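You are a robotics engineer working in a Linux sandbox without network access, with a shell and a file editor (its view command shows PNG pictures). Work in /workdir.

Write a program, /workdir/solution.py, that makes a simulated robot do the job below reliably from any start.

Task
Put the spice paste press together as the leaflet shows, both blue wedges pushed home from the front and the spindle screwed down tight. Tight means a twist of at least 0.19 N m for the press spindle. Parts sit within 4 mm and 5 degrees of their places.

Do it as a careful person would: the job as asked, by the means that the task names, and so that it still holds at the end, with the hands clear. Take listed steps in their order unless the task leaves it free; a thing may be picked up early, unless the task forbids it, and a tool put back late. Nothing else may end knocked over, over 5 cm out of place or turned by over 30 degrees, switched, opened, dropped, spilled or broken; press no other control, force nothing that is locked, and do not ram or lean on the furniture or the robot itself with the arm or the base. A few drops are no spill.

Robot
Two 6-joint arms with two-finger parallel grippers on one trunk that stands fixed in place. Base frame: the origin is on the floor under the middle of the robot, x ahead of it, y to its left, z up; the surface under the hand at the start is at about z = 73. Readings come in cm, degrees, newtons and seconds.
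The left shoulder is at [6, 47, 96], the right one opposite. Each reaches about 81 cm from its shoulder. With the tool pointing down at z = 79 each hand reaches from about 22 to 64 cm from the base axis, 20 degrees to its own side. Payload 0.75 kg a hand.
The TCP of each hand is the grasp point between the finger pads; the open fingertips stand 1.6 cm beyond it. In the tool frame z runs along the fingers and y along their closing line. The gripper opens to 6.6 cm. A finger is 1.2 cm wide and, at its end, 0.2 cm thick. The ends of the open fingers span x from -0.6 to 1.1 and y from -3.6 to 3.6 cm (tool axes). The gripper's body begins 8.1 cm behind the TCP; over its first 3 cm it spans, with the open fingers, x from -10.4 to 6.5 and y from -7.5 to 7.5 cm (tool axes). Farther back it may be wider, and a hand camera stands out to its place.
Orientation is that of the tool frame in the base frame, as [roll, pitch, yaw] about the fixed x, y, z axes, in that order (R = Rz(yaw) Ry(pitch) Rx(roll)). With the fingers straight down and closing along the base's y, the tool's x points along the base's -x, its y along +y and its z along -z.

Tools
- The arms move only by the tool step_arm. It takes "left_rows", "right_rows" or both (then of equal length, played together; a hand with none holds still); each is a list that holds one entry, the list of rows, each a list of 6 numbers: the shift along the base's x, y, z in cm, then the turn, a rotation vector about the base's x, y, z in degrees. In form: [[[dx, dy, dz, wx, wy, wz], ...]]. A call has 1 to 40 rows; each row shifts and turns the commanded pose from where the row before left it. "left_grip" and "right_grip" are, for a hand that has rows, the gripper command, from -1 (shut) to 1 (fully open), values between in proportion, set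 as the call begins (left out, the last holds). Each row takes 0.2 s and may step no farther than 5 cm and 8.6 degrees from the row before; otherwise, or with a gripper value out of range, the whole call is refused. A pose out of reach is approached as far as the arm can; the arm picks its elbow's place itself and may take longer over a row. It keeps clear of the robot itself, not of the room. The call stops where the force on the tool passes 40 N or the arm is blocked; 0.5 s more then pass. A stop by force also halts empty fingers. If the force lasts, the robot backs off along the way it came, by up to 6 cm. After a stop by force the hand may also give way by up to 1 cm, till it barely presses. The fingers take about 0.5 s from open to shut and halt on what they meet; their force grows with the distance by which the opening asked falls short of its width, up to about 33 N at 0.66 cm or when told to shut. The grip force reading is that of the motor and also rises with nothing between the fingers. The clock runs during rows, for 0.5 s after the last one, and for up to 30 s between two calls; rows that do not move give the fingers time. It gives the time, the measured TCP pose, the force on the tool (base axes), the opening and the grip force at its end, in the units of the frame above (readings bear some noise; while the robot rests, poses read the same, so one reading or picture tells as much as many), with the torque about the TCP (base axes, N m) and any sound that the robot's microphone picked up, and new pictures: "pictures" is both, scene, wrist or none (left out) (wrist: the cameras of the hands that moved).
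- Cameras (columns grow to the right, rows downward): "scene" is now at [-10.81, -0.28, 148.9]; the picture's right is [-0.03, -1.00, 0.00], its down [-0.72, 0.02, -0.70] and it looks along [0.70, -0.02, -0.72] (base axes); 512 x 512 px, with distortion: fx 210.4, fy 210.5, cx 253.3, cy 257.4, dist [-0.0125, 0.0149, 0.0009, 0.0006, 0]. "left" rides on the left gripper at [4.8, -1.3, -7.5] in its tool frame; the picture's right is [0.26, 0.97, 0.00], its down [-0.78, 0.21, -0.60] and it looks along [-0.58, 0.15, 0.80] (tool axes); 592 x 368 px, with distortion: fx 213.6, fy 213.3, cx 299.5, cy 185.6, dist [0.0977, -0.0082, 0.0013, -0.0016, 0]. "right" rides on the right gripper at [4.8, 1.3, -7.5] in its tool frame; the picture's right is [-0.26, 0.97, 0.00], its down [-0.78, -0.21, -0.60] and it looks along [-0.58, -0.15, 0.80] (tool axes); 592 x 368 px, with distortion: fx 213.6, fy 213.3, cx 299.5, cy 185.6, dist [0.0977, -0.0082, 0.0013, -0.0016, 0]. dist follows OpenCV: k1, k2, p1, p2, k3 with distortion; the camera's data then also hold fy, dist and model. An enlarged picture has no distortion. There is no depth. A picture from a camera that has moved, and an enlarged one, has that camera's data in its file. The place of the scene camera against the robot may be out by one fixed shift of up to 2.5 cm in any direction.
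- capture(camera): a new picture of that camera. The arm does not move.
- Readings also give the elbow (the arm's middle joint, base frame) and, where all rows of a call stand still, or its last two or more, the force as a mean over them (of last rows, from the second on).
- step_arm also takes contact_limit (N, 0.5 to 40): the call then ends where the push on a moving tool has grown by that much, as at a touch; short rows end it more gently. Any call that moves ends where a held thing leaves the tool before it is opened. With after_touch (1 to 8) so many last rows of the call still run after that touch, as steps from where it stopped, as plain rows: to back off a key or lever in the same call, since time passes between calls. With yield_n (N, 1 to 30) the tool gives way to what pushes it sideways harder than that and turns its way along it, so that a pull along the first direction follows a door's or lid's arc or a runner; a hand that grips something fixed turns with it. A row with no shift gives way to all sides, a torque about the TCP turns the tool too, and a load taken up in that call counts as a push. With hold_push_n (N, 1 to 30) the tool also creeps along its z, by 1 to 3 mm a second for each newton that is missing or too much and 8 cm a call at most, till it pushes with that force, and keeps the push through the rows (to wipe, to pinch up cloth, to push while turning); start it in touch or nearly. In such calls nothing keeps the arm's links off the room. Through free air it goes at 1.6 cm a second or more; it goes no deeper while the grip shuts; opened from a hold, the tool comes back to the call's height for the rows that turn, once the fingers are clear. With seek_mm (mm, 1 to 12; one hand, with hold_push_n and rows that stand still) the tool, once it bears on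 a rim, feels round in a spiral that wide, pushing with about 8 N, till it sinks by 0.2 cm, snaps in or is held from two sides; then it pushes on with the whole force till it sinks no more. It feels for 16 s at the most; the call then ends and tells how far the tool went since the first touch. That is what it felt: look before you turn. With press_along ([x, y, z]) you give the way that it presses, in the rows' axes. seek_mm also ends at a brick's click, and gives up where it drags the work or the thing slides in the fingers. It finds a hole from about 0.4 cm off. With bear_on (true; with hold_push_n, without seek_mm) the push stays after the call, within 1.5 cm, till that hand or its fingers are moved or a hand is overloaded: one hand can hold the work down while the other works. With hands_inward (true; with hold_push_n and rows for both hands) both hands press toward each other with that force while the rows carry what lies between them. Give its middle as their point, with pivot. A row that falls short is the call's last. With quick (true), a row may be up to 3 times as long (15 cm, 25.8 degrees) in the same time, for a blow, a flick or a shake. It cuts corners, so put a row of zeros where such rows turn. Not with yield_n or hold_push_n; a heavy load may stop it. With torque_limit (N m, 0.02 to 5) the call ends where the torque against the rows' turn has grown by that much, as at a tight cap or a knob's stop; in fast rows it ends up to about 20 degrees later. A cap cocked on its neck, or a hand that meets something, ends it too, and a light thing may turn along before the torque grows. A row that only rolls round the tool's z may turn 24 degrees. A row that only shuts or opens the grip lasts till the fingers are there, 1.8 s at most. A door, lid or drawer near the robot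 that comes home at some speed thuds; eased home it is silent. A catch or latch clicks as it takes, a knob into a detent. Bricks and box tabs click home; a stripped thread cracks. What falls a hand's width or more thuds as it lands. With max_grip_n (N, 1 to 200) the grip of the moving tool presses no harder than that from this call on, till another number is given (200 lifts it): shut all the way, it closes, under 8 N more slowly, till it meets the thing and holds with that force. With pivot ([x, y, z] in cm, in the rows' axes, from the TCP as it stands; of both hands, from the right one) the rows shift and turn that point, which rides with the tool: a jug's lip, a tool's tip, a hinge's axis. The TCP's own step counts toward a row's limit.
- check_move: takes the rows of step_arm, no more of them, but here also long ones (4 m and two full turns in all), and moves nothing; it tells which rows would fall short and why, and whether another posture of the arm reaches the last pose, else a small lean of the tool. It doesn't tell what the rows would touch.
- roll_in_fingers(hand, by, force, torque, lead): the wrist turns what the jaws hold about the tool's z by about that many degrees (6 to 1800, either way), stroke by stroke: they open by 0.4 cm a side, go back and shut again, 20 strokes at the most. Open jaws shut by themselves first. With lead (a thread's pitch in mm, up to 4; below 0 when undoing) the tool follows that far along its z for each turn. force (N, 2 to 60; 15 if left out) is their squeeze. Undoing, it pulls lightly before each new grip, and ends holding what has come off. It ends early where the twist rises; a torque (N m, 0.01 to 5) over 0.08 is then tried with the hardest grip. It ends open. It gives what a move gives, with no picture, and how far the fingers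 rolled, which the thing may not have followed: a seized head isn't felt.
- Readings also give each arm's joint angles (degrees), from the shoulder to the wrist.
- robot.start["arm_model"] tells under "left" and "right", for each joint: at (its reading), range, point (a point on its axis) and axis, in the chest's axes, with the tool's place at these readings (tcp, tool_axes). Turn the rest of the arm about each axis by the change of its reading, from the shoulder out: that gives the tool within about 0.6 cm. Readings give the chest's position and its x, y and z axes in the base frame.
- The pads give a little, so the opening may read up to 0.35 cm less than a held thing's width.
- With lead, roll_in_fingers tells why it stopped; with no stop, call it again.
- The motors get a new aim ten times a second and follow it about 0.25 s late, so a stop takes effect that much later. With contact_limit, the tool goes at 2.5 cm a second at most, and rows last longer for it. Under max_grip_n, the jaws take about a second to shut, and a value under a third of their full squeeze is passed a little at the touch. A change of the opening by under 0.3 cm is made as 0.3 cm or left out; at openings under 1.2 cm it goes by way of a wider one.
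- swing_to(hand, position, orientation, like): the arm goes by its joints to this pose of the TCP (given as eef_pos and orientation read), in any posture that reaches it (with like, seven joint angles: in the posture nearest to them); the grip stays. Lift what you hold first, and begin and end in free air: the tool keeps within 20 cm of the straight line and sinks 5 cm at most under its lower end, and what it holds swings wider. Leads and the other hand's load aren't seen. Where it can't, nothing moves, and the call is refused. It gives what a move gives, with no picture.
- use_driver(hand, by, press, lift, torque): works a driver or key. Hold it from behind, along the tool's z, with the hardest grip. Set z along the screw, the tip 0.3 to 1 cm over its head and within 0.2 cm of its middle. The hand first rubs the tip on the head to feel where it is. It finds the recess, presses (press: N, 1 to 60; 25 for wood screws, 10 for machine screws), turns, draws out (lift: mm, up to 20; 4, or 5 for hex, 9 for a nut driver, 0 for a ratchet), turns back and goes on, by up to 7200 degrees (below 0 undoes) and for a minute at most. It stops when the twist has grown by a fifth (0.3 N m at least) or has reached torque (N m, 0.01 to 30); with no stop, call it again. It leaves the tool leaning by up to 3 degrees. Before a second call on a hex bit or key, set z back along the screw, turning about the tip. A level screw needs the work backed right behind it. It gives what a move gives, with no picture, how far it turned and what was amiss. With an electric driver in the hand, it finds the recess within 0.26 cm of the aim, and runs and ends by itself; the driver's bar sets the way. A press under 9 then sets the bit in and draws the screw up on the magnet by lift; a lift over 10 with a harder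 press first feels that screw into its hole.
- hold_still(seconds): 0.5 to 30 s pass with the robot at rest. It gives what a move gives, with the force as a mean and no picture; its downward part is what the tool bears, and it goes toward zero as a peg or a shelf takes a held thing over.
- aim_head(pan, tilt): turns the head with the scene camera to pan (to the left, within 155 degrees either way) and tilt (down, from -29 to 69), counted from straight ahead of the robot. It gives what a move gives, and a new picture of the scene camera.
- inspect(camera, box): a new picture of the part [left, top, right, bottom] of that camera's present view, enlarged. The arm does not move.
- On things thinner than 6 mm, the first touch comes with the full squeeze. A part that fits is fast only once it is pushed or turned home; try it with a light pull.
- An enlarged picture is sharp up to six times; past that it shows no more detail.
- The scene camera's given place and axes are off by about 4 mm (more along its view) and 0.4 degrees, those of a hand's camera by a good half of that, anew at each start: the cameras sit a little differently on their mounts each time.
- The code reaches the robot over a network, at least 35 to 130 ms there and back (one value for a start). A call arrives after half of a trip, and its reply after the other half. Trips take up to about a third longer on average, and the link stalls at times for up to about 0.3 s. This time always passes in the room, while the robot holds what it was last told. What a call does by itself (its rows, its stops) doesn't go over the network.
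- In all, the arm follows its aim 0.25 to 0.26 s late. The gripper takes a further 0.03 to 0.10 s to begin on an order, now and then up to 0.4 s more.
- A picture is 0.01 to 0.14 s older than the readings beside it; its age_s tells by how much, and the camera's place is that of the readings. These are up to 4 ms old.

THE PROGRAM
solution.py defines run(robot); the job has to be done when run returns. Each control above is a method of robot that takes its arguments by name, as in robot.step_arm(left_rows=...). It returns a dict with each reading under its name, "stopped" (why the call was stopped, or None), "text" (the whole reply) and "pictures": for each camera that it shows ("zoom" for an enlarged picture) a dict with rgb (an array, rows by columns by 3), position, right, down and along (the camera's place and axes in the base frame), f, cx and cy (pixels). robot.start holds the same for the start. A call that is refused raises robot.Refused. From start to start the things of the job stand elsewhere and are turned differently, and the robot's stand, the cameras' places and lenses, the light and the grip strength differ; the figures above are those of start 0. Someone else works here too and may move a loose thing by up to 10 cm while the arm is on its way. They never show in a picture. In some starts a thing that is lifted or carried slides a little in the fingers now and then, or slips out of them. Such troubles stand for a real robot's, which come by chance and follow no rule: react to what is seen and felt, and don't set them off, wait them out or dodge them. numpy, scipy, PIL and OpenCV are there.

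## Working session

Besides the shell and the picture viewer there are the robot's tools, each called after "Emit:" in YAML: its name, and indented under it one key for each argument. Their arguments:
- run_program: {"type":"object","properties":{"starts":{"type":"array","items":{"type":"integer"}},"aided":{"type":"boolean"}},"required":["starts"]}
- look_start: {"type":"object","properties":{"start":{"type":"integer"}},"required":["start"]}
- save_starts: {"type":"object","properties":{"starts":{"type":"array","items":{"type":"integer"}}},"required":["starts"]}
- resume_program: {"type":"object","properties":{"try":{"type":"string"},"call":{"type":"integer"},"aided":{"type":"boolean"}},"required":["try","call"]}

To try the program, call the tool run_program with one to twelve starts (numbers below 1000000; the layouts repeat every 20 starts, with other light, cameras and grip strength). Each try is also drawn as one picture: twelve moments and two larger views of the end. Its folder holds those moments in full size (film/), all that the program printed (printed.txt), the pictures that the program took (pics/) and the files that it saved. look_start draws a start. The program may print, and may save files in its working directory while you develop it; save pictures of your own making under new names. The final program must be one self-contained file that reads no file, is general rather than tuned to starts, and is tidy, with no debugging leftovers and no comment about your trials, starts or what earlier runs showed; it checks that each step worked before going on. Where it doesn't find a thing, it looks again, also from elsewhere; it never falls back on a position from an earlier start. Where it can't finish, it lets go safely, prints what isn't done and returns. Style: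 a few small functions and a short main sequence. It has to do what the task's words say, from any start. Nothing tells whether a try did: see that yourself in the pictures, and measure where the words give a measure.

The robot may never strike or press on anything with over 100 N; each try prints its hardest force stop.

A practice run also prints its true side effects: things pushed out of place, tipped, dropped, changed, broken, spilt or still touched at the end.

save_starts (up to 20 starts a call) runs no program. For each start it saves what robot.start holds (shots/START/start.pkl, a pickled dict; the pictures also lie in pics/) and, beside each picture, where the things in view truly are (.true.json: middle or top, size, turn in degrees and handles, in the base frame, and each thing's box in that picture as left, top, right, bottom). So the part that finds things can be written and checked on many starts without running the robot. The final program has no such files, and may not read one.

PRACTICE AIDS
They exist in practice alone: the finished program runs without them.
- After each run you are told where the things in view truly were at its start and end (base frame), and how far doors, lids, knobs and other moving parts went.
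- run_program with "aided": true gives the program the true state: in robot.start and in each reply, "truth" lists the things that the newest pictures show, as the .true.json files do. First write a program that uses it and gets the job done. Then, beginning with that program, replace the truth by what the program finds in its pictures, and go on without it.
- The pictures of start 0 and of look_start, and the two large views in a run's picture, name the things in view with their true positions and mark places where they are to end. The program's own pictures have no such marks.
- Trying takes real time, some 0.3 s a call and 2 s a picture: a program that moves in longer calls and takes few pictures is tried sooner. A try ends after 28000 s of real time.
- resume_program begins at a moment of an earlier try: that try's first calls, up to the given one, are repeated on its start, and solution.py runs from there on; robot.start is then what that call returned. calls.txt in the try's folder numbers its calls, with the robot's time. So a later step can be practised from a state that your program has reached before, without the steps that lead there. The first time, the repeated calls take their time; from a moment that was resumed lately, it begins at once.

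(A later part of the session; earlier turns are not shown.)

```bash
cd /workdir; cat src/a_geom.py src/b_models.py
```

```text
import itertools
from contextlib import suppress

import cv2
import numpy as np
from scipy.linalg import block_diag
from scipy.spatial import ConvexHull
from scipy.spatial.transform import Rotation


class Failed(Exception):
    """A step could not be done."""


class Lost(Failed):
    """Things are not as they were taken to be."""


# ---------------------------------------------------------------- poses (4 x 4, cm and degrees)

X, Y, Z = np.eye(3)


def pose(shift=(0, 0, 0), turn=(0, 0, 0)):
    T = np.eye(4)
    T[:3, :3] = cv2.Rodrigues(np.radians(np.array(turn, float)))[0]
    T[:3, 3] = shift
    return T


def at(x=0.0, y=0.0, z=0.0):
    return pose((x, y, z))


def rot(x=0.0, y=0.0, z=0.0):
    return pose(turn=(x, y, z))


def inv(T):
    return np.linalg.inv(T)


def apply(T, points):
    return np.asarray(points, float) @ T[:3, :3].T + T[:3, 3]


def twist(T):
    """The shift and the rotation vector of a pose."""
    return np.r_[T[:3, 3], Rotation.from_matrix(T[:3, :3]).as_rotvec(degrees=True)]


def step_between(A, B):
    """The shift and the turn, in the base's axes, that lead from pose A to pose B."""
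    return np.r_[B[:3, 3] - A[:3, 3], twist(B @ inv(A))[3:]]


def stepped(T, step):
    """Pose T shifted, and turned about its own origin, in the base's axes."""
    moved = pose(turn=step[3:]) @ T
    moved[:3, 3] = T[:3, 3] + step[:3]
    return moved


def distance(A, B):
    """How far two poses differ, in cm; ten degrees count as one cm."""
    return norm(norm(step_between(A, B).reshape(2, 3)) * (1, 0.1))


def yaw_of(T):
    return np.degrees(np.arctan2(T[1, 0] - T[0, 1], T[0, 0] + T[1, 1]))


def tilt_of(T):
    return np.degrees(np.arccos(np.clip(T[2, 2], -1, 1)))


def spread(*sigmas):
    """The covariance of a twist whose six numbers vary independently."""
    return np.diag(np.maximum(sigmas, 1e-4) ** 2)


def norm(v):
    return np.linalg.norm(v, axis=-1)


def unit(v):
    return v / (norm(v)[..., None] + 1e-12)


# ---------------------------------------------------------------- shapes

class Solid:
    """A convex piece of a part. Its edges are rounded by the given radius."""

    def __init__(self, corners, colour=None, radius=0.0):
        self.corners, self.colour, self.radius = np.array(corners, float), colour, radius
        hull = ConvexHull(self.corners)
        self.planes = hull.equations[np.unique(hull.equations.round(4) + 0.0, axis=0, return_index=True)[1]]
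        self.edges = []
        for face, neighbours in enumerate(hull.neighbors):
            for k, other in enumerate(neighbours):
                n1, n2 = hull.equations[face, :3], hull.equations[other, :3]
                if face < other and n1 @ n2 < 0.9999:
                    self.edges.append((*np.delete(hull.simplices[face], k), n1, n2))


def span(a):
    return (-a, a) if np.isscalar(a) else a


def corners(x, y, z):
    """Corners of a box; each side is a range, or a half width about zero."""
    return list(itertools.product(span(x), span(y), span(z)))


def box(x, y, z, colour=None, radius=0.0):
    return Solid(corners(x, y, z), colour, radius)


def loft(sections, colour=None):
    """The hull of level rectangles, each given by its two sides and its height."""
    return Solid([c for x, y, z in sections for c in corners(x, y, [z])], colour)


def drum(r, z, colour=None, radius=0.0, x=0.0, y=0.0, sides=20):
    a = np.arange(sides) * 2 * np.pi / sides
    return Solid([(x + r * np.cos(t), y + r * np.sin(t), h) for t in a for h in z], colour, radius)


def mirrored(solids, axis):
    flip = np.where(np.arange(3) == "xyz".index(axis), -1, 1)
    return solids + [Solid(s.corners * flip, s.colour, s.radius) for s in solids]


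class Shape:
    """A union of solids, with points sampled along the edges that show on it."""

    def __init__(self, solids, pitch=0.25):
        self.solids = solids
        self.planes = np.vstack([s.planes for s in solids])
        self.first = np.cumsum([0] + [len(s.planes) for s in solids[:-1]])
        self.corners = np.vstack([s.corners for s in solids])
        self.middle = (self.corners.min(0) + self.corners.max(0)) / 2
        self.size = norm(self.corners - self.middle).max()
        rows = []
        for k, s in enumerate(solids):
            for i, j, n1, n2 in s.edges:
                a, b = s.corners[i], s.corners[j]
                count = max(1, int(norm(b - a) / pitch))
                for t in (np.arange(count) + 0.5) / count:
                    rows.append([*(a + t * (b - a)), *unit(b - a), *n1, *n2, k, i, j, t])
        rows = np.array(rows).reshape(-1, 16)
        beside = unit(np.cross(rows[:, 3:6], rows[:, 6:9]))
        around = [rows[:, :3] + 0.02 * (np.cos(a) * rows[:, 6:9] + np.sin(a) * beside)
                  for a in np.arange(0.1, 2 * np.pi, np.pi / 16)]
        filled = sum(self.contains(p) for p in around) / 32
        bend = np.arccos(np.clip((rows[:, 6:9] * rows[:, 9:12]).sum(1), -1, 1)) / (2 * np.pi)
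        convex, hollow = abs(filled - 0.5 + bend) < 0.04, (filled > 0.6) & (filled < 0.9)
        rows, self.hollow = rows[convex | hollow], hollow[convex | hollow]
        self.points, self.along, self.n1, self.n2 = np.split(rows[:, :12], 4, axis=1)
        self.radius = np.array([solids[int(k)].radius for k in rows[:, 12]])
        self.colour = np.array([solids[int(k)].colour for k in rows[:, 12]])
        self.source = rows[:, 12:]
        samples = np.vstack([[s.corners.mean(0) for s in solids], self.corners, self.points])
        self.probes = samples[np.unique(samples // 0.6, axis=0, return_index=True)[1]]

    def distance(self, points):
        """How far points lie outside the shape, at least; below zero inside."""
        heights = points @ self.planes[:, :3].T + self.planes[:, 3]
        return np.maximum.reduceat(heights, self.first, axis=1).min(1)

    def contains(self, points):
        return self.distance(points) < 0

    def hides(self, eye, points, margin=0.0):
        """Which points the shape, grown by the margin, hides from the eye."""
        rays = points - eye
        near = norm(np.cross(unit(rays), self.middle - eye)) < self.size + 2 * margin
        slope = rays[near] @ self.planes[:, :3].T
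        with np.errstate(divide="ignore", invalid="ignore"):
            t = (margin - self.planes[:, :3] @ eye - self.planes[:, 3]) / slope
        enter = np.maximum.reduceat(np.where(slope < 0, t, 0), self.first, axis=1)
        leave = np.minimum.reduceat(np.where(slope >= 0, t, 1), self.first, axis=1)
        near[near] = (np.maximum(enter, 0) < np.minimum(leave, 1)).any(1)
        return near


class Body:
    """A thing, hand or camera, with its pose relative to what carries it."""

    def __init__(self, name, shape=None, local=np.eye(4), parent=None, margin=-0.02):
        self.name, self.shape, self.local, self.parent, self.margin = name, shape, local, parent, margin

    @property
    def world(self):
        return self.parent.world @ self.local if self.parent else self.local

    def put(self, world, parent=None):
        self.parent = parent
        self.local = inv(parent.world) @ world if parent else world

    def rides_on(self, other):
        return self is other or (self.parent is not None and self.parent.rides_on(other))


def clearance(shapes, bodies):
    """The least gap, up to 3 cm, between shapes at their poses and the bodies."""
    gap = 3.0
    for (shape, T), body in itertools.product(shapes, bodies):
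        across = inv(body.world) @ T
        if body.shape.distance(apply(across, [shape.middle]))[0] < shape.size + gap:
            gap = min(gap, body.shape.distance(apply(across, shape.probes)).min(),
                      shape.distance(apply(inv(across), body.shape.probes)).min())
    return gap


# ---------------------------------------------------------------- the press and the hands
# Each part is drawn as it sits in the press: x to the back, y to the left, origin under its middle.

def base_shape():
    def cleat(x, y):
        return loft([(x, y, 3.4), (x, y, 3.95), (np.add(x, (0.2, -0.2)), np.add(y, (0.2, -0.2)), 4.43)], "brass")

    post = [box(1.3, (8.9, 11.1), (3.1, 11.2), "mahogany", 0.1),
            box(0.8, (9.1, 10.9), (11.2, 13.12), "mahogany"),
            box(0.8, (9.1, 9.55), (13.12, 14.02), "mahogany"),
            box(0.8, (10.45, 10.9), (13.12, 14.02), "mahogany"),
            loft([(0.8, (9.1, 10.9), 14.02), (0.8, (9.1, 10.9), 14.7), (0.53, (9.33, 10.67), 15.4)], "mahogany")]
    cleats = mirrored([cleat((5.3, 6.08), (4.53, 6.5)), cleat((2.73, 4.7), (7.6, 8.38))], "x")
    return Shape([box(7, 12, (0, 3.1), "mahogany", 0.3), box(6.6, 8.7, (3.1, 3.4), "black")]
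                 + mirrored(post + cleats, "y"))


def frame_shape():
    sections = ((0.26, 0), (0.26, 3.13), (0.35, 3.4))
    cheeks = [loft([((4.4, 4.8), (slot, 7.1), z) for slot, z in sections], "pine"),
              loft([((slot, 4.4), (6.7, 7.1), z) for slot, z in sections], "pine")]
    return Shape(mirrored([box((4.8, 5.2), 7.5, (0, 3.4), "pine")], "x")
                 + mirrored([box(4.8, (7.1, 7.5), (0, 3.4), "pine")] + mirrored(cheeks, "x"), "y"))


def long_shape():
    return Shape(mirrored([box(0.2, (0.26, 7.05), (0, 3.4), "steel")], "y") + [box(0.2, 0.26, (0, 1.7), "steel")])


def short_shape():
    return Shape(mirrored([box((0.26, 4.75), 0.2, (0, 3.4), "steel")], "x") + [box(0.26, 0.2, (1.7, 3.4), "steel")])


def block_shape(colour):
    return Shape([box(2.0, 3.15, (0, 2.18), colour), box(0.6, 1.6, (2.18, 4.58), colour, 0.12)])


def plate_shape():
    prongs = mirrored(mirrored([box((1.43, 2.4), (8.75, 10.8), (0, 0.7), "steel")], "x"), "y")
    return Shape([box(3.3, 8.75, (0, 0.7), "steel"), drum(1.3, (0.7, 2.28), "brass")] + prongs)


def beam_shape():
    end = [box(2, (10.98, 12.2), (0, 1.98), "mahogany")] + mirrored([box((0.89, 2), (9.01, 10.98), (0, 1.98), "mahogany")], "x")
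    return Shape([box(2, 9.01, (0, 1.98), "mahogany"), drum(1.3, (1.98, 2.3), "brass")] + mirrored(end, "y"))


def wedge_shape():
    shaft = [c for x, y in ((-0.9, 0.35), (2.15, 0.35), (2.9, 0.18)) for c in corners([x], y, (0, 0.7))]
    return Shape([box((-2.9, -0.9), 0.7, (0, 1.9), "blue", 0.1), Solid(shaft, "blue")])


def spindle_shape():
    lobes = [drum(0.78, (4.6, 6.2), "black", 0.15, 1.63 * np.sin(a), 1.63 * np.cos(a), 12)
             for a in np.arange(6) * np.pi / 3]
    return Shape([drum(2.08, (4.6, 6.2), "black", 0.15, sides=24), drum(0.55, (0, 3), "steel"),
                  drum(1.1, (3, 3.4), "steel"), drum(0.55, (3.4, 4.6), "steel")] + lobes)


def finger_shape(side):
    """A finger: its end, drawn closely, and the rest."""
    end = (corners((-0.19, 0.84), (0, side * 0.08), [1.8]) + corners((-1.25, 1.86), [side * 0.28], [-1.5])
           + corners((-0.85, 1.47), [side * 1.55], [-1.5]))
    rest = (((-1.25, 1.86), 1.55, -1.5), ((-1.9, 2.8), 2.3, -3.8), ((-2.1, 3.1), 2.5, -4.8), ((-1.6, 2.6), 2.5, -7))
    return Shape([Solid(end), loft([(x, (side * 0.28, side * thick), z) for x, thick, z in rest])])


def hand_shape(camera_y):
    """The gripper without its fingers: rail, motor, wrist, camera and the housing opposite the camera."""
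    return Shape([box((-2, 2.4), 7.3, (-9.6, -7)), box((-3.8, 2), 2.4, (-14, -8.8)), box(3.2, 3.2, (-23, -14)),
                  box((4.1, 6.4), (camera_y - 1.1, camera_y + 1.1), (-9.3, -7.1)),
                  box((-11.5, -3.8), 2.4, (-14, -9.6))], pitch=0.6)


AT_REST = spread(0.1, 0.1, 0, 0, 0, 0.6)                # how far a thing may be off since the last look


class Thing(Body):
    """Something on the table. Its turns about z are those that leave it looking the same; its rests
    are the ways it can lie; a grip is a point for the pads, the axis they close along, and the width.
    Rough grips serve only to move it to a better place."""

    def __init__(self, name, shape, turns=(0, 180), rests=(np.eye(4),), grips=(), rough_grips=()):
        super().__init__(name, shape, margin=-0.02)
        self.turns, self.rests, self.grips, self.rough_grips = turns, rests, grips, [*grips, *rough_grips]
        self.doubt = AT_REST


class Part(Thing):
    """A part that goes to its seat on its host. It comes from the way out; at the entry, that far
    out, it first meets its guides. Its play is how far it may sit off the seat."""

    way_out, leeway = Z, 0.45                           # it counts as home within the leeway

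    def __init__(self, name, shape, host, seat, entry, play=(0.06, 0.06, 0.03, 0.15, 0.15, 0.5), **more):
        super().__init__(name, shape, **more)
        self.host, self.seat, self.entry, self.play = host, at(*seat), entry, play

    def goal(self, gap=0.0):
        """The pose so far before the seat."""
        return self.host.world @ self.seat @ at(*gap * self.way_out)

    def stations(self):
        """The poses that a hand has to reach with it."""
        return [self.goal(gap) for gap in (0, self.entry, self.entry + 3)]

    def lead_in(self, held_at):
        """The poses, from its seat, by which it goes into its guides when held at that point."""
        return [at(z=self.entry + 0.35), at(z=self.entry - 0.7)]


class Span(Part):
    """A part that reaches from one guide to another."""

    def lead_in(self, held_at):
        """The held end dips into its guide and is laid against it; then the other end follows."""
        half = self.shape.corners.max(0) * (1, 1, 0)
        end = np.sign(held_at) * (half == half.max())
        dip = max(0.35, 0.05 * half.max())
        tilt = rot(*np.cross(Z, end) * np.degrees(dip / half.max()))
        steps = (0.35 + dip, -0.15, tilt), (-0.1, -0.15, tilt), (-0.1, 0.2, tilt), (-0.7, 0.15, rot())
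        return [at(*Z * (self.entry + rise) + shift * end) @ turn for rise, shift, turn in steps]


class Wedge(Part):
    way_out, leeway = -X, 0.95

    def lead_in(self, held_at):
        """The tip, held low, is set on the beam and slides along it into the post."""
        tilt = at(x=2.9) @ rot(y=10) @ at(x=-2.9)
        return [at(-self.entry - gap, 0, rise) @ tilt for gap, rise in ((0.45, 0.35), (0.45, -0.35), (-0.75, -0.35))]


def press_parts():
    """The base, and the parts in the leaflet's order."""
    base = Thing("base", base_shape(), grips=[((0, y, z), axis, width) for y in (-10, 10) for z in (4.6, 5.3, 6, 6.7)
                                              for axis, width in ((Y, 2.2), (X, 2.6))])
    frame = Part("mould frame", frame_shape(), base, (0, 0, 3.4), 1.05,
                 grips=[((x, y, 3.2), X, 0.8) for x in (-4.8, 4.8) for y in (-2.5, 2.5)]
                 + [((x, y, 3.2), Y, 0.8) for x in (-2.2, 2.2) for y in (-7.1, 7.1)])
    long = Span("long divider", long_shape(), frame, (0, 0, 0), 3.4, grips=[((0, y, 3.8), X, 0.4) for y in (-2.4, 2.4)])
    short = Span("short divider", short_shape(), frame, (0, 0, 0), 3.4, grips=[((x, 0, 3.8), Y, 0.4) for x in (-2.1, 2.1)])
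    blocks = [Part(colour + " block", block_shape(colour), frame, (x, y, 0), 3.4, grips=[((0, 0, 4.6), X, 1.2)])
              for colour, y in (("red", 3.45), ("black", -3.45)) for x in (2.3, -2.3)]
    plate = Span("pressure plate", plate_shape(), base, (0, 0, 8.0), 3.2, grips=[((0, 0, 2.85), X, 2.6)],
                 rough_grips=[((0, 0, 2.85), Y, 2.6)])
    beam = Part("beam", beam_shape(), base, (0, 0, 11.2), 4.2, grips=[((0, 0, 2.3), X, 4.0)])
    wedges = [Wedge("wedge", wedge_shape(), base, (0.1, y, 13.2), 3.8, play=(0.4, 0.06, 0.03, 0.5, 0.3, 1.5),
                    turns=(0,), grips=[((-2, 0, 2.2), Y, 1.4)]) for y in (-10, 10)]
    spindle = Part("spindle", spindle_shape(), beam, (0, 0, 0.45), 1.85, play=(0.06, 0.06, 0.3, 0.5, 0.5, 10),
                   turns=range(0, 360, 60), rests=[at(z=1)],
                   grips=[((0, 0, 6.4), axis, width) for axis, width in ((X, 4.2), (Y, 4.8))])
    return base, [frame, long, short, *blocks, plate, beam, *wedges, spindle]


def stands(parts):
    """The rails that the dividers stand in at first, and the spindle's holder."""
    def rails(x, y, axis):
        return mirrored([box(x, y, (0, 1.15), "oak", 0.1)], axis)

    solids = {"long divider": rails((0.22, 1.02), 5, "x"), "short divider": rails(3.5, (0.22, 1.02), "y"),
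              "spindle": mirrored([box((0.6, 1.78), 1.78, (-1, 2.98), "oak")], "x")
              + mirrored([box(0.6, (0.6, 1.78), (-1, 2.98), "oak")], "y")}
    return [Body("stand", Shape(solids[part.name]), parent=part) for part in parts if part.name in solids]
```

```bash
cd /workdir; cat src/c_see.py src/d_arm.py
```

```text
# ---------------------------------------------------------------- pictures and edge fitting

# Logarithms of red to green, blue to green and brightness, each against the table top's.
COLOURS = {"oak": (0.37, -0.2, -0.1), "pine": (0.3, -0.19, 0.1), "steel": (0.24, -0.01, -0.25),
           "mahogany": (0.48, -0.12, -0.73), "black": (0.2, 0.05, -1.1), "red": (0.89, -0.17, -0.77),
           "blue": (-0.14, 0.51, -0.28)}
GOOD = 0.47                                             # the agreement of a right fit is above this


def camera_pose(data):
    T = at(*data["position"])
    T[:3, :3] = Rotation.from_matrix(np.c_[data["right"], data["down"], data["along"]]).as_matrix()
    return T


def stitched(tiles):
    """One picture out of several enlargements from the same camera pose."""
    f = min(t["f"] for t in tiles)
    centres = np.array([(t["cx"], t["cy"]) for t in tiles]) * [[f / t["f"]] for t in tiles]
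    sizes = np.array([t["rgb"].shape[1::-1] for t in tiles]) * [[f / t["f"]] for t in tiles]
    centre = centres.max(0)
    size = (centre - centres + sizes).max(0).astype(int)
    rgb = np.zeros((size[1], size[0], 3), np.uint8)
    for t, own in zip(tiles, centres):
        cv2.warpAffine(t["rgb"], np.c_[np.eye(2) * f / t["f"], centre - own], size.tolist(), rgb,
                       borderMode=cv2.BORDER_TRANSPARENT)
    return {**tiles[0], "rgb": rgb, "f": f, "cx": centre[0], "cy": centre[1]}


def edge_strength(slope, brightness):
    return np.clip((slope / (brightness + 40) - 0.04) / 0.16, 0, 1)


def widened(image, reach):
    disc = cv2.getStructuringElement(cv2.MORPH_ELLIPSE, (2 * reach + 1,) * 2)
    return cv2.GaussianBlur(cv2.dilate(image, disc), (0, 0), 0.5 * reach)


class Picture:
    """A picture and the camera (a Body) that took it."""

    def __init__(self, data, camera):
        self.camera = camera
        self.rgb = cv2.GaussianBlur(data["rgb"].astype(np.float32), (0, 0), 0.7)
        self.focus = np.array([data["f"], data.get("fy", data["f"])])
        self.centre = np.array([data["cx"], data["cy"]])
        self.dist = data.get("dist", np.zeros(5))
        self.extent = np.array(self.rgb.shape[1::-1])

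    def pixels(self, points):
        """Pixels of points that are given in the camera's frame."""
        xy = points[..., :2] / np.maximum(points[..., 2:], 0.5)
        if np.any(self.dist):
            k1, k2, p1, p2, _ = self.dist
            x, y, r2 = xy[..., 0], xy[..., 1], np.minimum((xy ** 2).sum(-1), 4)
            radial = 1 + k1 * r2 + k2 * r2 ** 2
            xy = np.stack([x * radial + 2 * p1 * x * y + p2 * (r2 + 2 * x * x),
                           y * radial + 2 * p2 * x * y + p1 * (r2 + 2 * y * y)], -1)
        return xy * self.focus + self.centre

    def project(self, points):
        return self.pixels(apply(inv(self.camera.world), points))

    def shows(self, uv, border=3):
        return ((uv > border) & (uv < self.extent - 1 - border)).all(-1)

    def colours(self, uv):
        flat = uv.reshape(len(uv), -1, 2).astype(np.float32)
        found = cv2.remap(self.rgb, flat, None, cv2.INTER_LINEAR, borderMode=cv2.BORDER_REPLICATE)
        return found.reshape(*uv.shape[:-1], 3)

    def sample(self, image, uv, *layer):
        u, v = np.moveaxis(np.clip(uv + 0.5, 0, self.extent - 1).astype(np.int32), -1, 0)
        return image[(*layer, v, u)]

    def colour_map(self, name, table_colour):
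        """How well each pixel fits the named colour, from 0 to 1."""
        r, g, b = np.moveaxis(np.log((self.rgb + 12) / (np.float32(table_colour) + 12)), 2, 0)
        gaps = (np.stack([r - g, b - g, (r + g + b) / 3], -1) - COLOURS[name]) / (0.09, 0.08, 0.45)
        fits = np.exp(-0.5 * (gaps ** 2).sum(-1)).astype(np.float32)
        return cv2.GaussianBlur(cv2.morphologyEx(fits, cv2.MORPH_OPEN, np.ones((4, 4))), (0, 0), 2)

    def edge_maps(self, reach, known=()):
        """For each of six directions, how clear an edge across it lies within reach of each pixel.
        The known edges are left out."""
        gx, gy = (cv2.Sobel(self.rgb, -1, *order, scale=0.25) for order in ((1, 0), (0, 1)))
        slopes = np.float32([norm(np.cos(a) * gx + np.sin(a) * gy) for a in np.arange(6) * np.pi / 6])
        steepest = slopes.max(0) + 1e-6
        strength = edge_strength(steepest, self.rgb.mean(2))
        for uv in (uv for edges in known for uv in edges.uv):
            cv2.circle(strength, np.round(uv).astype(int).tolist(), 3, 0, -1)
        maps = np.array([widened(strength * (slope / steepest) ** 6, reach) for slope in slopes])
        return maps - 0.6 * maps.mean(0)

    def rate(self, maps, uv, normals, colour=None, outline=None):
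        """How well each row of edge points lies on the edge maps, with the colour inside its outline
        and not outside. Rare directions count more."""
        direction = np.round(np.arctan2(normals[:, 1], normals[:, 0]) * 6 / np.pi).astype(int) % 6
        weight = np.bincount(direction)[direction] ** -0.5
        score = self.sample(maps, uv, direction)
        if colour is not None:
            beside = np.float32(6 * normals)
            score = 0.6 * score + outline * (self.sample(colour, uv - beside) - 0.7 * self.sample(colour, uv + beside))
        return (score * self.shows(uv)) @ weight / weight.sum()


class Edges:
    """The edge points of a body that a picture should show, and the edges found beside them."""

    def __init__(self, picture, body, others=(), spacing=4.0, border=3):
        self.picture, self.body = picture, body
        shape, to_camera = body.shape, inv(picture.camera.world) @ body.world
        eye = inv(to_camera)[:3, 3]
        view = unit(eye - shape.points)
        facing = np.stack([(view * shape.n1).sum(1), (view * shape.n2).sum(1)])
        outline = (facing.prod(0) < 0) & ~shape.hollow
        sharp = ((shape.n1 * shape.n2).sum(1) < 0.85) & (shape.radius < 0.13)
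        crease = sharp & np.where(shape.hollow, facing.max(0) > 0.1, facing.min(0) > 0.05)
        seen = apply(to_camera, shape.points)
        index = np.flatnonzero((outline | crease) & (seen[:, 2] > 3) & picture.shows(picture.pixels(seen), border))
        probes = apply(body.world, shape.points[index] + 0.05 * view[index])
        for other in {body, *others} - {picture.camera.parent} if len(index) else ():
            back = inv(other.world)
            margin = -0.02 if other is body else other.margin
            shown = ~other.shape.hides(apply(back, picture.camera.world[:3, 3]), apply(back, probes), margin)
            index, probes = index[shown], probes[shown]
        inward = -(shape.n1 + shape.n2)[index]
        out = unit(np.cross(shape.along[index], view[index]))
        out *= np.where((out * inward).sum(1) > 0, -1, 1)[:, None]
        depth = inward / (1 + (shape.n1 * shape.n2).sum(1))[index, None]
        rounding = np.where(outline[index, None], depth + out, 0) * shape.radius[index, None]
        points = shape.points[index] + rounding
        uv, ahead, outside = (picture.pixels(apply(to_camera, points + d))
                              for d in (0, 0.01 * shape.along[index], 0.01 * out))
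        normal = unit(ahead - uv) @ [[0, 1], [-1, 0]]
        normal *= np.sign((normal * (outside - uv)).sum(1))[:, None]
        keep = np.unique(np.c_[uv // spacing, shape.source[index, :3]], axis=0, return_index=True)[1]
        keep = keep[norm(ahead - uv)[keep] > 0.002 * picture.focus[0] / seen[index[keep], 2]]
        self.index, self.points, self.uv, self.normal = index[keep], points[keep], uv[keep], normal[keep]
        self.bounds = outline[self.index] & (shape.colour[self.index] == shape.solids[0].colour)

    def search(self, width):
        """Finds the colour edges along each point's normal, with their strengths."""
        s = np.arange(-int(width) - 3, int(width) + 4.0)
        tangent = self.normal @ [[0, 1], [-1, 0]]
        line = self.uv[:, None] + s[:, None] * self.normal[:, None]
        profile = sum(self.picture.colours(line + k * tangent[:, None]) for k in (-2, -1, 0, 1, 2)) / 5
        slope = norm(profile[:, 2:] - profile[:, :-2])
        before, here, after = slope[:, :-2], slope[:, 1:-1], slope[:, 2:]
        peak = (here > before) & (here >= after) & self.picture.shows(line[:, 2:-2], 1)
        self.offsets = s[2:-2] + np.where(peak, 0.5 * (after - before) / (2 * here - before - after + 1e-6), 0)
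        self.strength = peak * edge_strength(here, profile[:, 2:-2].mean(2))

    def misses(self, blur):
        """How far the found edges lie from the points now, in pixels, and how much each counts."""
        uv = self.picture.project(apply(self.body.world, self.points))
        gap = self.offsets - ((uv - self.uv) * self.normal).sum(1)[:, None]
        weight = self.strength * np.exp(-0.5 * (gap / blur) ** 2)
        total = weight.sum(1) + 1e-9
        return (weight * gap).sum(1) / total, total / (total + 0.15)

    def slopes(self, frames):
        """How the points move along their normals for each cm and degree of each frame's own twist."""
        world = apply(self.body.world, self.points)
        uv = self.picture.project(world)
        grad = np.stack([((self.picture.project(world + 0.01 * axis) - uv) * self.normal).sum(1) / 0.01
                         for axis in np.eye(3)], 1)
        columns = np.zeros((len(world), len(frames), 6))
        for k, frame in enumerate(frames):
            sign = self.body.rides_on(frame) - self.picture.camera.rides_on(frame)
            if sign:
                own = sign * grad @ frame.world[:3, :3]
                columns[:, k] = np.c_[own, np.radians(np.cross(apply(inv(frame.world), world), own))]
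        return columns.reshape(len(world), -1)


def fit(pictures, bodies, free, others=(), blurs=(4.0, 2.0, 1.2, 0.8), expected=None):
    """Moves the free frames, each within its covariance about its expected pose, until the bodies'
    edges lie on those in the pictures. Gives the edges and the covariances that remain."""
    expected = {frame: frame.local for frame in free} | (expected or {})
    prior = block_diag(*(np.linalg.inv(cov) for cov in free.values()))
    for blur in blurs:
        found = [Edges(p, b, [*bodies, *others]) for p in pictures for b in bodies]
        found = [e for e in found if len(e.points)]
        for e in found:
            e.search(3 * blur)
            e.jacobian = e.slopes(free)
        for _ in range(5):
            A = prior
            b = -prior @ np.concatenate([twist(inv(expected[frame]) @ frame.local) for frame in free])
            for e in found:
                miss, weight = e.misses(blur)
                weighted = e.jacobian.T * weight / (1.5 * blur) ** 2
                A, b = A + weighted @ e.jacobian, b + weighted @ miss
            for frame, change in zip(free, np.linalg.solve(A, b).reshape(-1, 6)):
                frame.local = frame.local @ pose(change[:3], change[3:])
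    cov = np.linalg.inv(A)
    return found, {frame: cov[6 * k:6 * k + 6, 6 * k:6 * k + 6] for k, frame in enumerate(free)}


def agreement(found, bodies=None):
    """The share of the bodies' edge points that lie on an edge in the pictures; few points count less."""
    weights = [e.misses(0.8)[1] for e in found if bodies is None or e.body in bodies]
    return sum(w.sum() for w in weights) / (sum(map(len, weights)) + 6)


def plausible(found, bodies=None):
    """Whether the pictures agree with the bodies' poses, as far as they show enough to tell."""
    count = sum(len(e.points) for e in found if bodies is None or e.body in bodies)
    return agreement(found, bodies) + 14 / (count + 1) > GOOD


def likely_twists(picture, bodies, others, frame, cov, count):
    """Searches the frame's covariance for the twists that lay the bodies best on the picture's edges."""
    found = [Edges(picture, b, [*bodies, *others], spacing=7) for b in bodies]
    points = np.vstack([apply(inv(frame.world) @ e.body.world, e.points) for e in found])
    if len(points) < 10:
        return np.zeros((1, 6))
    few = slice(None, None, len(points) // 200 + 1)
    points, normals = points[few], np.vstack([e.normal for e in found])[few]
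    sign = -1 if picture.camera.rides_on(frame) else 1
    random, twists = np.random.default_rng(0), np.zeros((1, 6))
    for scale, reach in ((1.3, 9), (0.3, 4)):
        twists = np.vstack([twists, np.resize(twists, (3000, 6)) + scale * random.multivariate_normal(np.zeros(6), cov, 3000)])
        moved = points + sign * (twists[:, None, :3] + np.cross(np.radians(twists[:, None, 3:]), points))
        score = picture.rate(picture.edge_maps(reach), picture.project(apply(frame.world, moved)), normals)
        twists = twists[np.argsort(0.003 * (twists @ np.linalg.inv(cov) * twists).sum(1) - score)[:40]]
    return distinct(twists, lambda a, b: norm(a[:3] - b[:3]) + 0.2 * norm(a[3:] - b[3:]) > 0.8, count)


def best_fit(pictures, bodies, others, frame, cov, guesses=3):
    """Moves one frame, from wherever in its covariance it may be, to where the bodies fit best.
    Gives the edges."""
    expected, results = frame.local, []
    for change in likely_twists(pictures[0], bodies, others, frame, cov, guesses) if guesses else [np.zeros(6)]:
        frame.local = expected @ pose(change[:3], change[3:])
        found, _ = fit(pictures, bodies, {frame: cov}, others, (3, 1.5, 0.9), {frame: expected})
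        results.append((agreement(found), frame.local, found))
    _, frame.local, found = max(results, key=lambda r: r[0])
    return found


def likely_poses(picture, maps, colour, shape, attitudes, places, count=10):
    """The poses, out of the attitudes at the places, that lay the shape best on the edge maps."""
    rated, to_camera = [], inv(picture.camera.world)
    tiles = np.unique(places[:, :2] // 36, axis=0, return_inverse=True)[1].ravel()
    for tile, attitude in itertools.product(set(tiles), attitudes):
        near = places[tiles == tile]
        e = Edges(picture, Body("trial", shape, at(*near.mean(0)) @ attitude), border=-np.inf)
        if len(e.points) >= 10:
            few = slice(None, None, len(e.points) // 70 + 1)
            seen = np.float32(apply(to_camera @ attitude, e.points[few])) + np.float32(near @ to_camera[:3, :3].T)[:, None]
            score = picture.rate(maps, picture.pixels(seen), e.normal[few], colour, e.bounds[few])
            rated += [(score[i], at(*near[i]) @ attitude) for i in np.argsort(-score)[:10]]
    poses = [T for _, T in sorted(rated, key=lambda r: -r[0])]
    return distinct(poses, lambda A, B: norm(apply(A, shape.corners) - apply(B, shape.corners)).max() > 1.1, count)


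def distinct(ranked, differ, count):
    chosen = []
    for item in ranked:
        if len(chosen) < count and all(differ(item, other) for other in chosen):
            chosen.append(item)
    return chosen


# ---------------------------------------------------------------- the arms

LINKS = ((0, 0, 0), (0, 0, 0), (5.955, 0, 30), (0, 0, 30), (0, 0, 0), (0, 0, 0))
AXES = np.array([Z, Y, Y, Z, Y, Z])
TOOL = 19.97                                            # from the wrist's centre to the TCP
LIMITS = np.array([(-170, -100, 24, -165, 12, -170), (170, 68, 170, 165, 122, 170)])
FRICTION = np.array([0.12, 1.25, 0.3, 0.12, 0.13, 0.1])  # how far each joint trails its command, in degrees
OPEN = 6.6
# What may be wrong in an arm's readings: each joint's zero, its sag under load, the arm's place against
# the scene camera, the camera's place on the hand, and a rest that holds only nearby.
ERRORS = np.r_[[1.3] * 6, [1.2] * 6, [1.3] * 3, [0.1] * 3, 0.25, 0.25, 0.25, 0.6, 0.6, 0.6]
# What else keeps an arm from its command: an offset of the commanded pose, and each joint's sag.
OFFSET = np.r_[[0.5] * 3, [0.7] * 3, np.zeros(6)]
SAG = np.r_[np.zeros(6), 0.3, 1, 1, 0.7, 1, 0.5]


def senses(path):
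    """Which way each joint turns along the path; zero where it is not worth a move."""
    way = path[-1] - path[0]
    return np.sign(way) * (abs(way) > np.maximum(0.15 * FRICTION, 0.05))


class Arm:
    """An arm's kinematics, its command, and what its camera has taught about its readings."""

    def __init__(self, side, start):
        self.side, self.held = side, None
        self.shoulder = np.add(start["chest position"], start["arm_model"][side]["point"][1])
        self.hand = Body(side + " hand", hand_shape(-1.3 if side == "left" else 1.3), margin=0.6)
        self.fingers = [Body("finger", finger_shape(s), parent=self.hand, margin=0.08) for s in (1, -1)]
        self.forearm = Body("forearm", Shape([box(3, 3, (-2, 32))], pitch=5), margin=1.0)
        self.grasp = Body("grasp", parent=self.hand)
        self.errors, self.cov = np.zeros(len(ERRORS)), np.diag(ERRORS ** 2)
        self.read(start)
        self.camera = Body("camera", local=inv(self.reported) @ camera_pose(start["pictures"][side]), parent=self.hand)
        self.command, self.learnt_at = self.reported, self.joints
        self.trail, self.trail_cov = np.zeros(12), np.diag((OFFSET + SAG) ** 2)

    def read(self, reading):
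        self.reported = at(*reading[self.side + "_eef_pos"])
        self.reported[:3, :3] = Rotation.from_euler("xyz", reading[self.side + "_orientation"], degrees=True).as_matrix()
        self.joints, self.width = self.inverse(self.reported), reading[self.side + "_width"]
        self.torque = -self.reported[:3, 2] @ reading[self.side + "_wrist_torque"]
        self.hand.local = self.reported @ self.correction(self.joints)
        self.forearm.local = self.hand.local @ inv(self.reported) @ self.links(self.joints)[2]
        for finger, sign in zip(self.fingers, (1, -1)):
            finger.local = at(y=sign * self.width / 2)

    def links(self, joints):
        """The frames of the six joints and of the tool."""
        frames = [at(*self.shoulder)]
        for link, axis, angle in zip(LINKS, AXES, joints):
            frames.append(frames[-1] @ pose(link, axis * angle))
        return np.array(frames[1:] + [frames[-1] @ at(z=TOOL)])

    def inverse(self, T):
        wrist = T[:3, 3] - TOOL * T[:3, 2] - self.shoulder
        upper, fore, crook = norm(LINKS[2]), LINKS[3][2], np.arctan2(LINKS[2][0], LINKS[2][2])
        elbow = np.arccos(np.clip((wrist @ wrist - upper ** 2 - fore ** 2) / (2 * upper * fore), -1, 1))
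        lean = np.arctan2(norm(wrist[:2]), wrist[2]) - np.arctan2(fore * np.sin(elbow), upper + fore * np.cos(elbow))
        arm = np.degrees([np.arctan2(wrist[1], wrist[0]), lean - crook, elbow + crook])
        R = (rot(z=arm[0]) @ rot(y=arm[1] + arm[2])).T @ T
        return np.r_[arm, np.degrees(np.arctan2([R[1, 2], norm(R[:2, 2]), R[2, 1]], [R[0, 2], R[2, 2], -R[2, 0]]))]

    def jacobian(self, joints):
        """How a degree of each joint moves the tool, in the base's axes."""
        frames = self.links(joints)
        axes = np.einsum("nij,nj->ni", frames[:6, :3, :3], AXES)
        return np.c_[np.radians(np.cross(axes, frames[6, :3, 3] - frames[:6, :3, 3])), axes].T

    def effects(self, joints):
        """How each of the errors moves the tool, in the tool's own axes."""
        J, R = self.jacobian(joints), self.links(joints)[6, :3, :3]
        turns = np.r_[R.T @ J[:3], R.T @ J[3:]]
        levers = (np.cross(J[3:].T, 10 * R[:, 2])[:, 2] - np.degrees(J[2])) / (40, 40, 30, 10, 10, 10)
        return np.c_[turns, turns * levers, np.r_[R.T, np.zeros((3, 3))], np.eye(6, 3), np.eye(6)]

    def correction(self, joints):
        error = self.effects(joints) @ self.errors
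        return pose(error[:3], error[3:])

    def pose_at(self, joints):
        return self.links(joints)[6] @ self.correction(joints)

    def joints_for(self, T):
        """The joints' readings that truly put the tool at T."""
        joints = self.inverse(T)
        for _ in range(2):
            joints = self.inverse(T @ inv(self.correction(joints)))
        return joints

    def slack(self, T):
        """How many degrees the joints stay within their limits with the tool at T."""
        for solve in (self.inverse, self.joints_for):
            joints = solve(T)
            slack = min((joints - LIMITS[0]).min(), (LIMITS[1] - joints).min())
            if slack < -12:
                break
        return slack

    def doubt(self):
        """The covariance of the hand's pose, grown with the way it has come since the last look."""
        kept = np.exp(-0.02 - norm(self.joints - self.learnt_at) / 60)
        scale = np.r_[np.ones(len(ERRORS) - 6), np.full(6, kept)]
        self.errors, self.learnt_at = self.errors * scale, self.joints
        self.cov = self.cov * np.outer(scale, scale) + np.diag((1 - scale ** 2) * ERRORS ** 2)
        self.hand.local = self.reported @ self.correction(self.joints)
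        H = self.effects(self.joints)
        return H @ self.cov @ H.T

    def learn(self, cov):
        """Takes over the hand's pose as a picture has shown it, with its covariance."""
        H = self.effects(self.joints)
        before = H @ self.cov @ H.T
        gain = self.cov @ H.T @ np.linalg.inv(before)
        self.errors = self.errors + gain @ (twist(inv(self.reported) @ self.hand.local) - H @ self.errors)
        self.cov = self.cov - gain @ (before - cov) @ gain.T

    def path_to(self, T, straight, count):
        """Joint angles from here to T, along a straight line or as the joints go."""
        if not straight:
            return np.linspace(self.joints, self.joints_for(T), count + 1)
        way = step_between(self.hand.world, T)
        return np.array([self.joints] + [self.joints_for(stepped(self.hand.world, way * (k + 1) / count)) for k in range(count)])

    def poses_to(self, T, straight, count):
        return [self.pose_at(joints) for joints in self.path_to(T, straight, count)]

    def rows(self, path):
        """The rows that lead the joints along the path; the first take up their friction."""
        poses = [stepped(self.links(joints + self.trail[6:] + FRICTION * senses(path))[6], self.trail[:6]) for joints in path]
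        lead_in, count = step_between(self.command, poses[0]), int(distance(self.command, poses[0]) / 0.7) + 1
        poses = [stepped(self.command, lead_in * k / count) for k in range(count)] + poses
        self.command = poses[-1]
        return [step_between(A, B).tolist() for A, B in itertools.pairwise(poses)]

    def learn_trail(self, path):
        """Learns how the arm trails its command from where it has ended after the path, in free air."""
        J, way = self.jacobian(self.joints), norm(path[-1] - path[0])
        H = np.c_[np.eye(6), J]
        cov = self.trail_cov + np.diag(OFFSET ** 2 * (0.002 + 0.0001 * way) + SAG ** 2 * (0.0025 + 0.0007 * way))
        noise = spread(*[0.08] * 6) + J @ spread(*FRICTION * np.where(senses(path), 0.15, 0.7)) @ J.T
        gain = cov @ H.T @ np.linalg.inv(H @ cov @ H.T + noise)
        self.trail = self.trail + gain @ step_between(self.reported, self.links(path[-1])[6])
        self.trail_cov = cov - gain @ H @ cov

    def forget_command(self):
        """Takes the command to be where the robot has set it by itself, at the readings."""
        self.command, self.trail_cov = self.reported, self.trail_cov + np.diag(OFFSET ** 2)

    def shapes(self, T, width):
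        """The gripper's shapes and their poses with the tool at T."""
        return [(self.hand.shape, T)] + [(f.shape, T @ at(y=s * width / 2)) for f, s in zip(self.fingers, (1, -1))]
```

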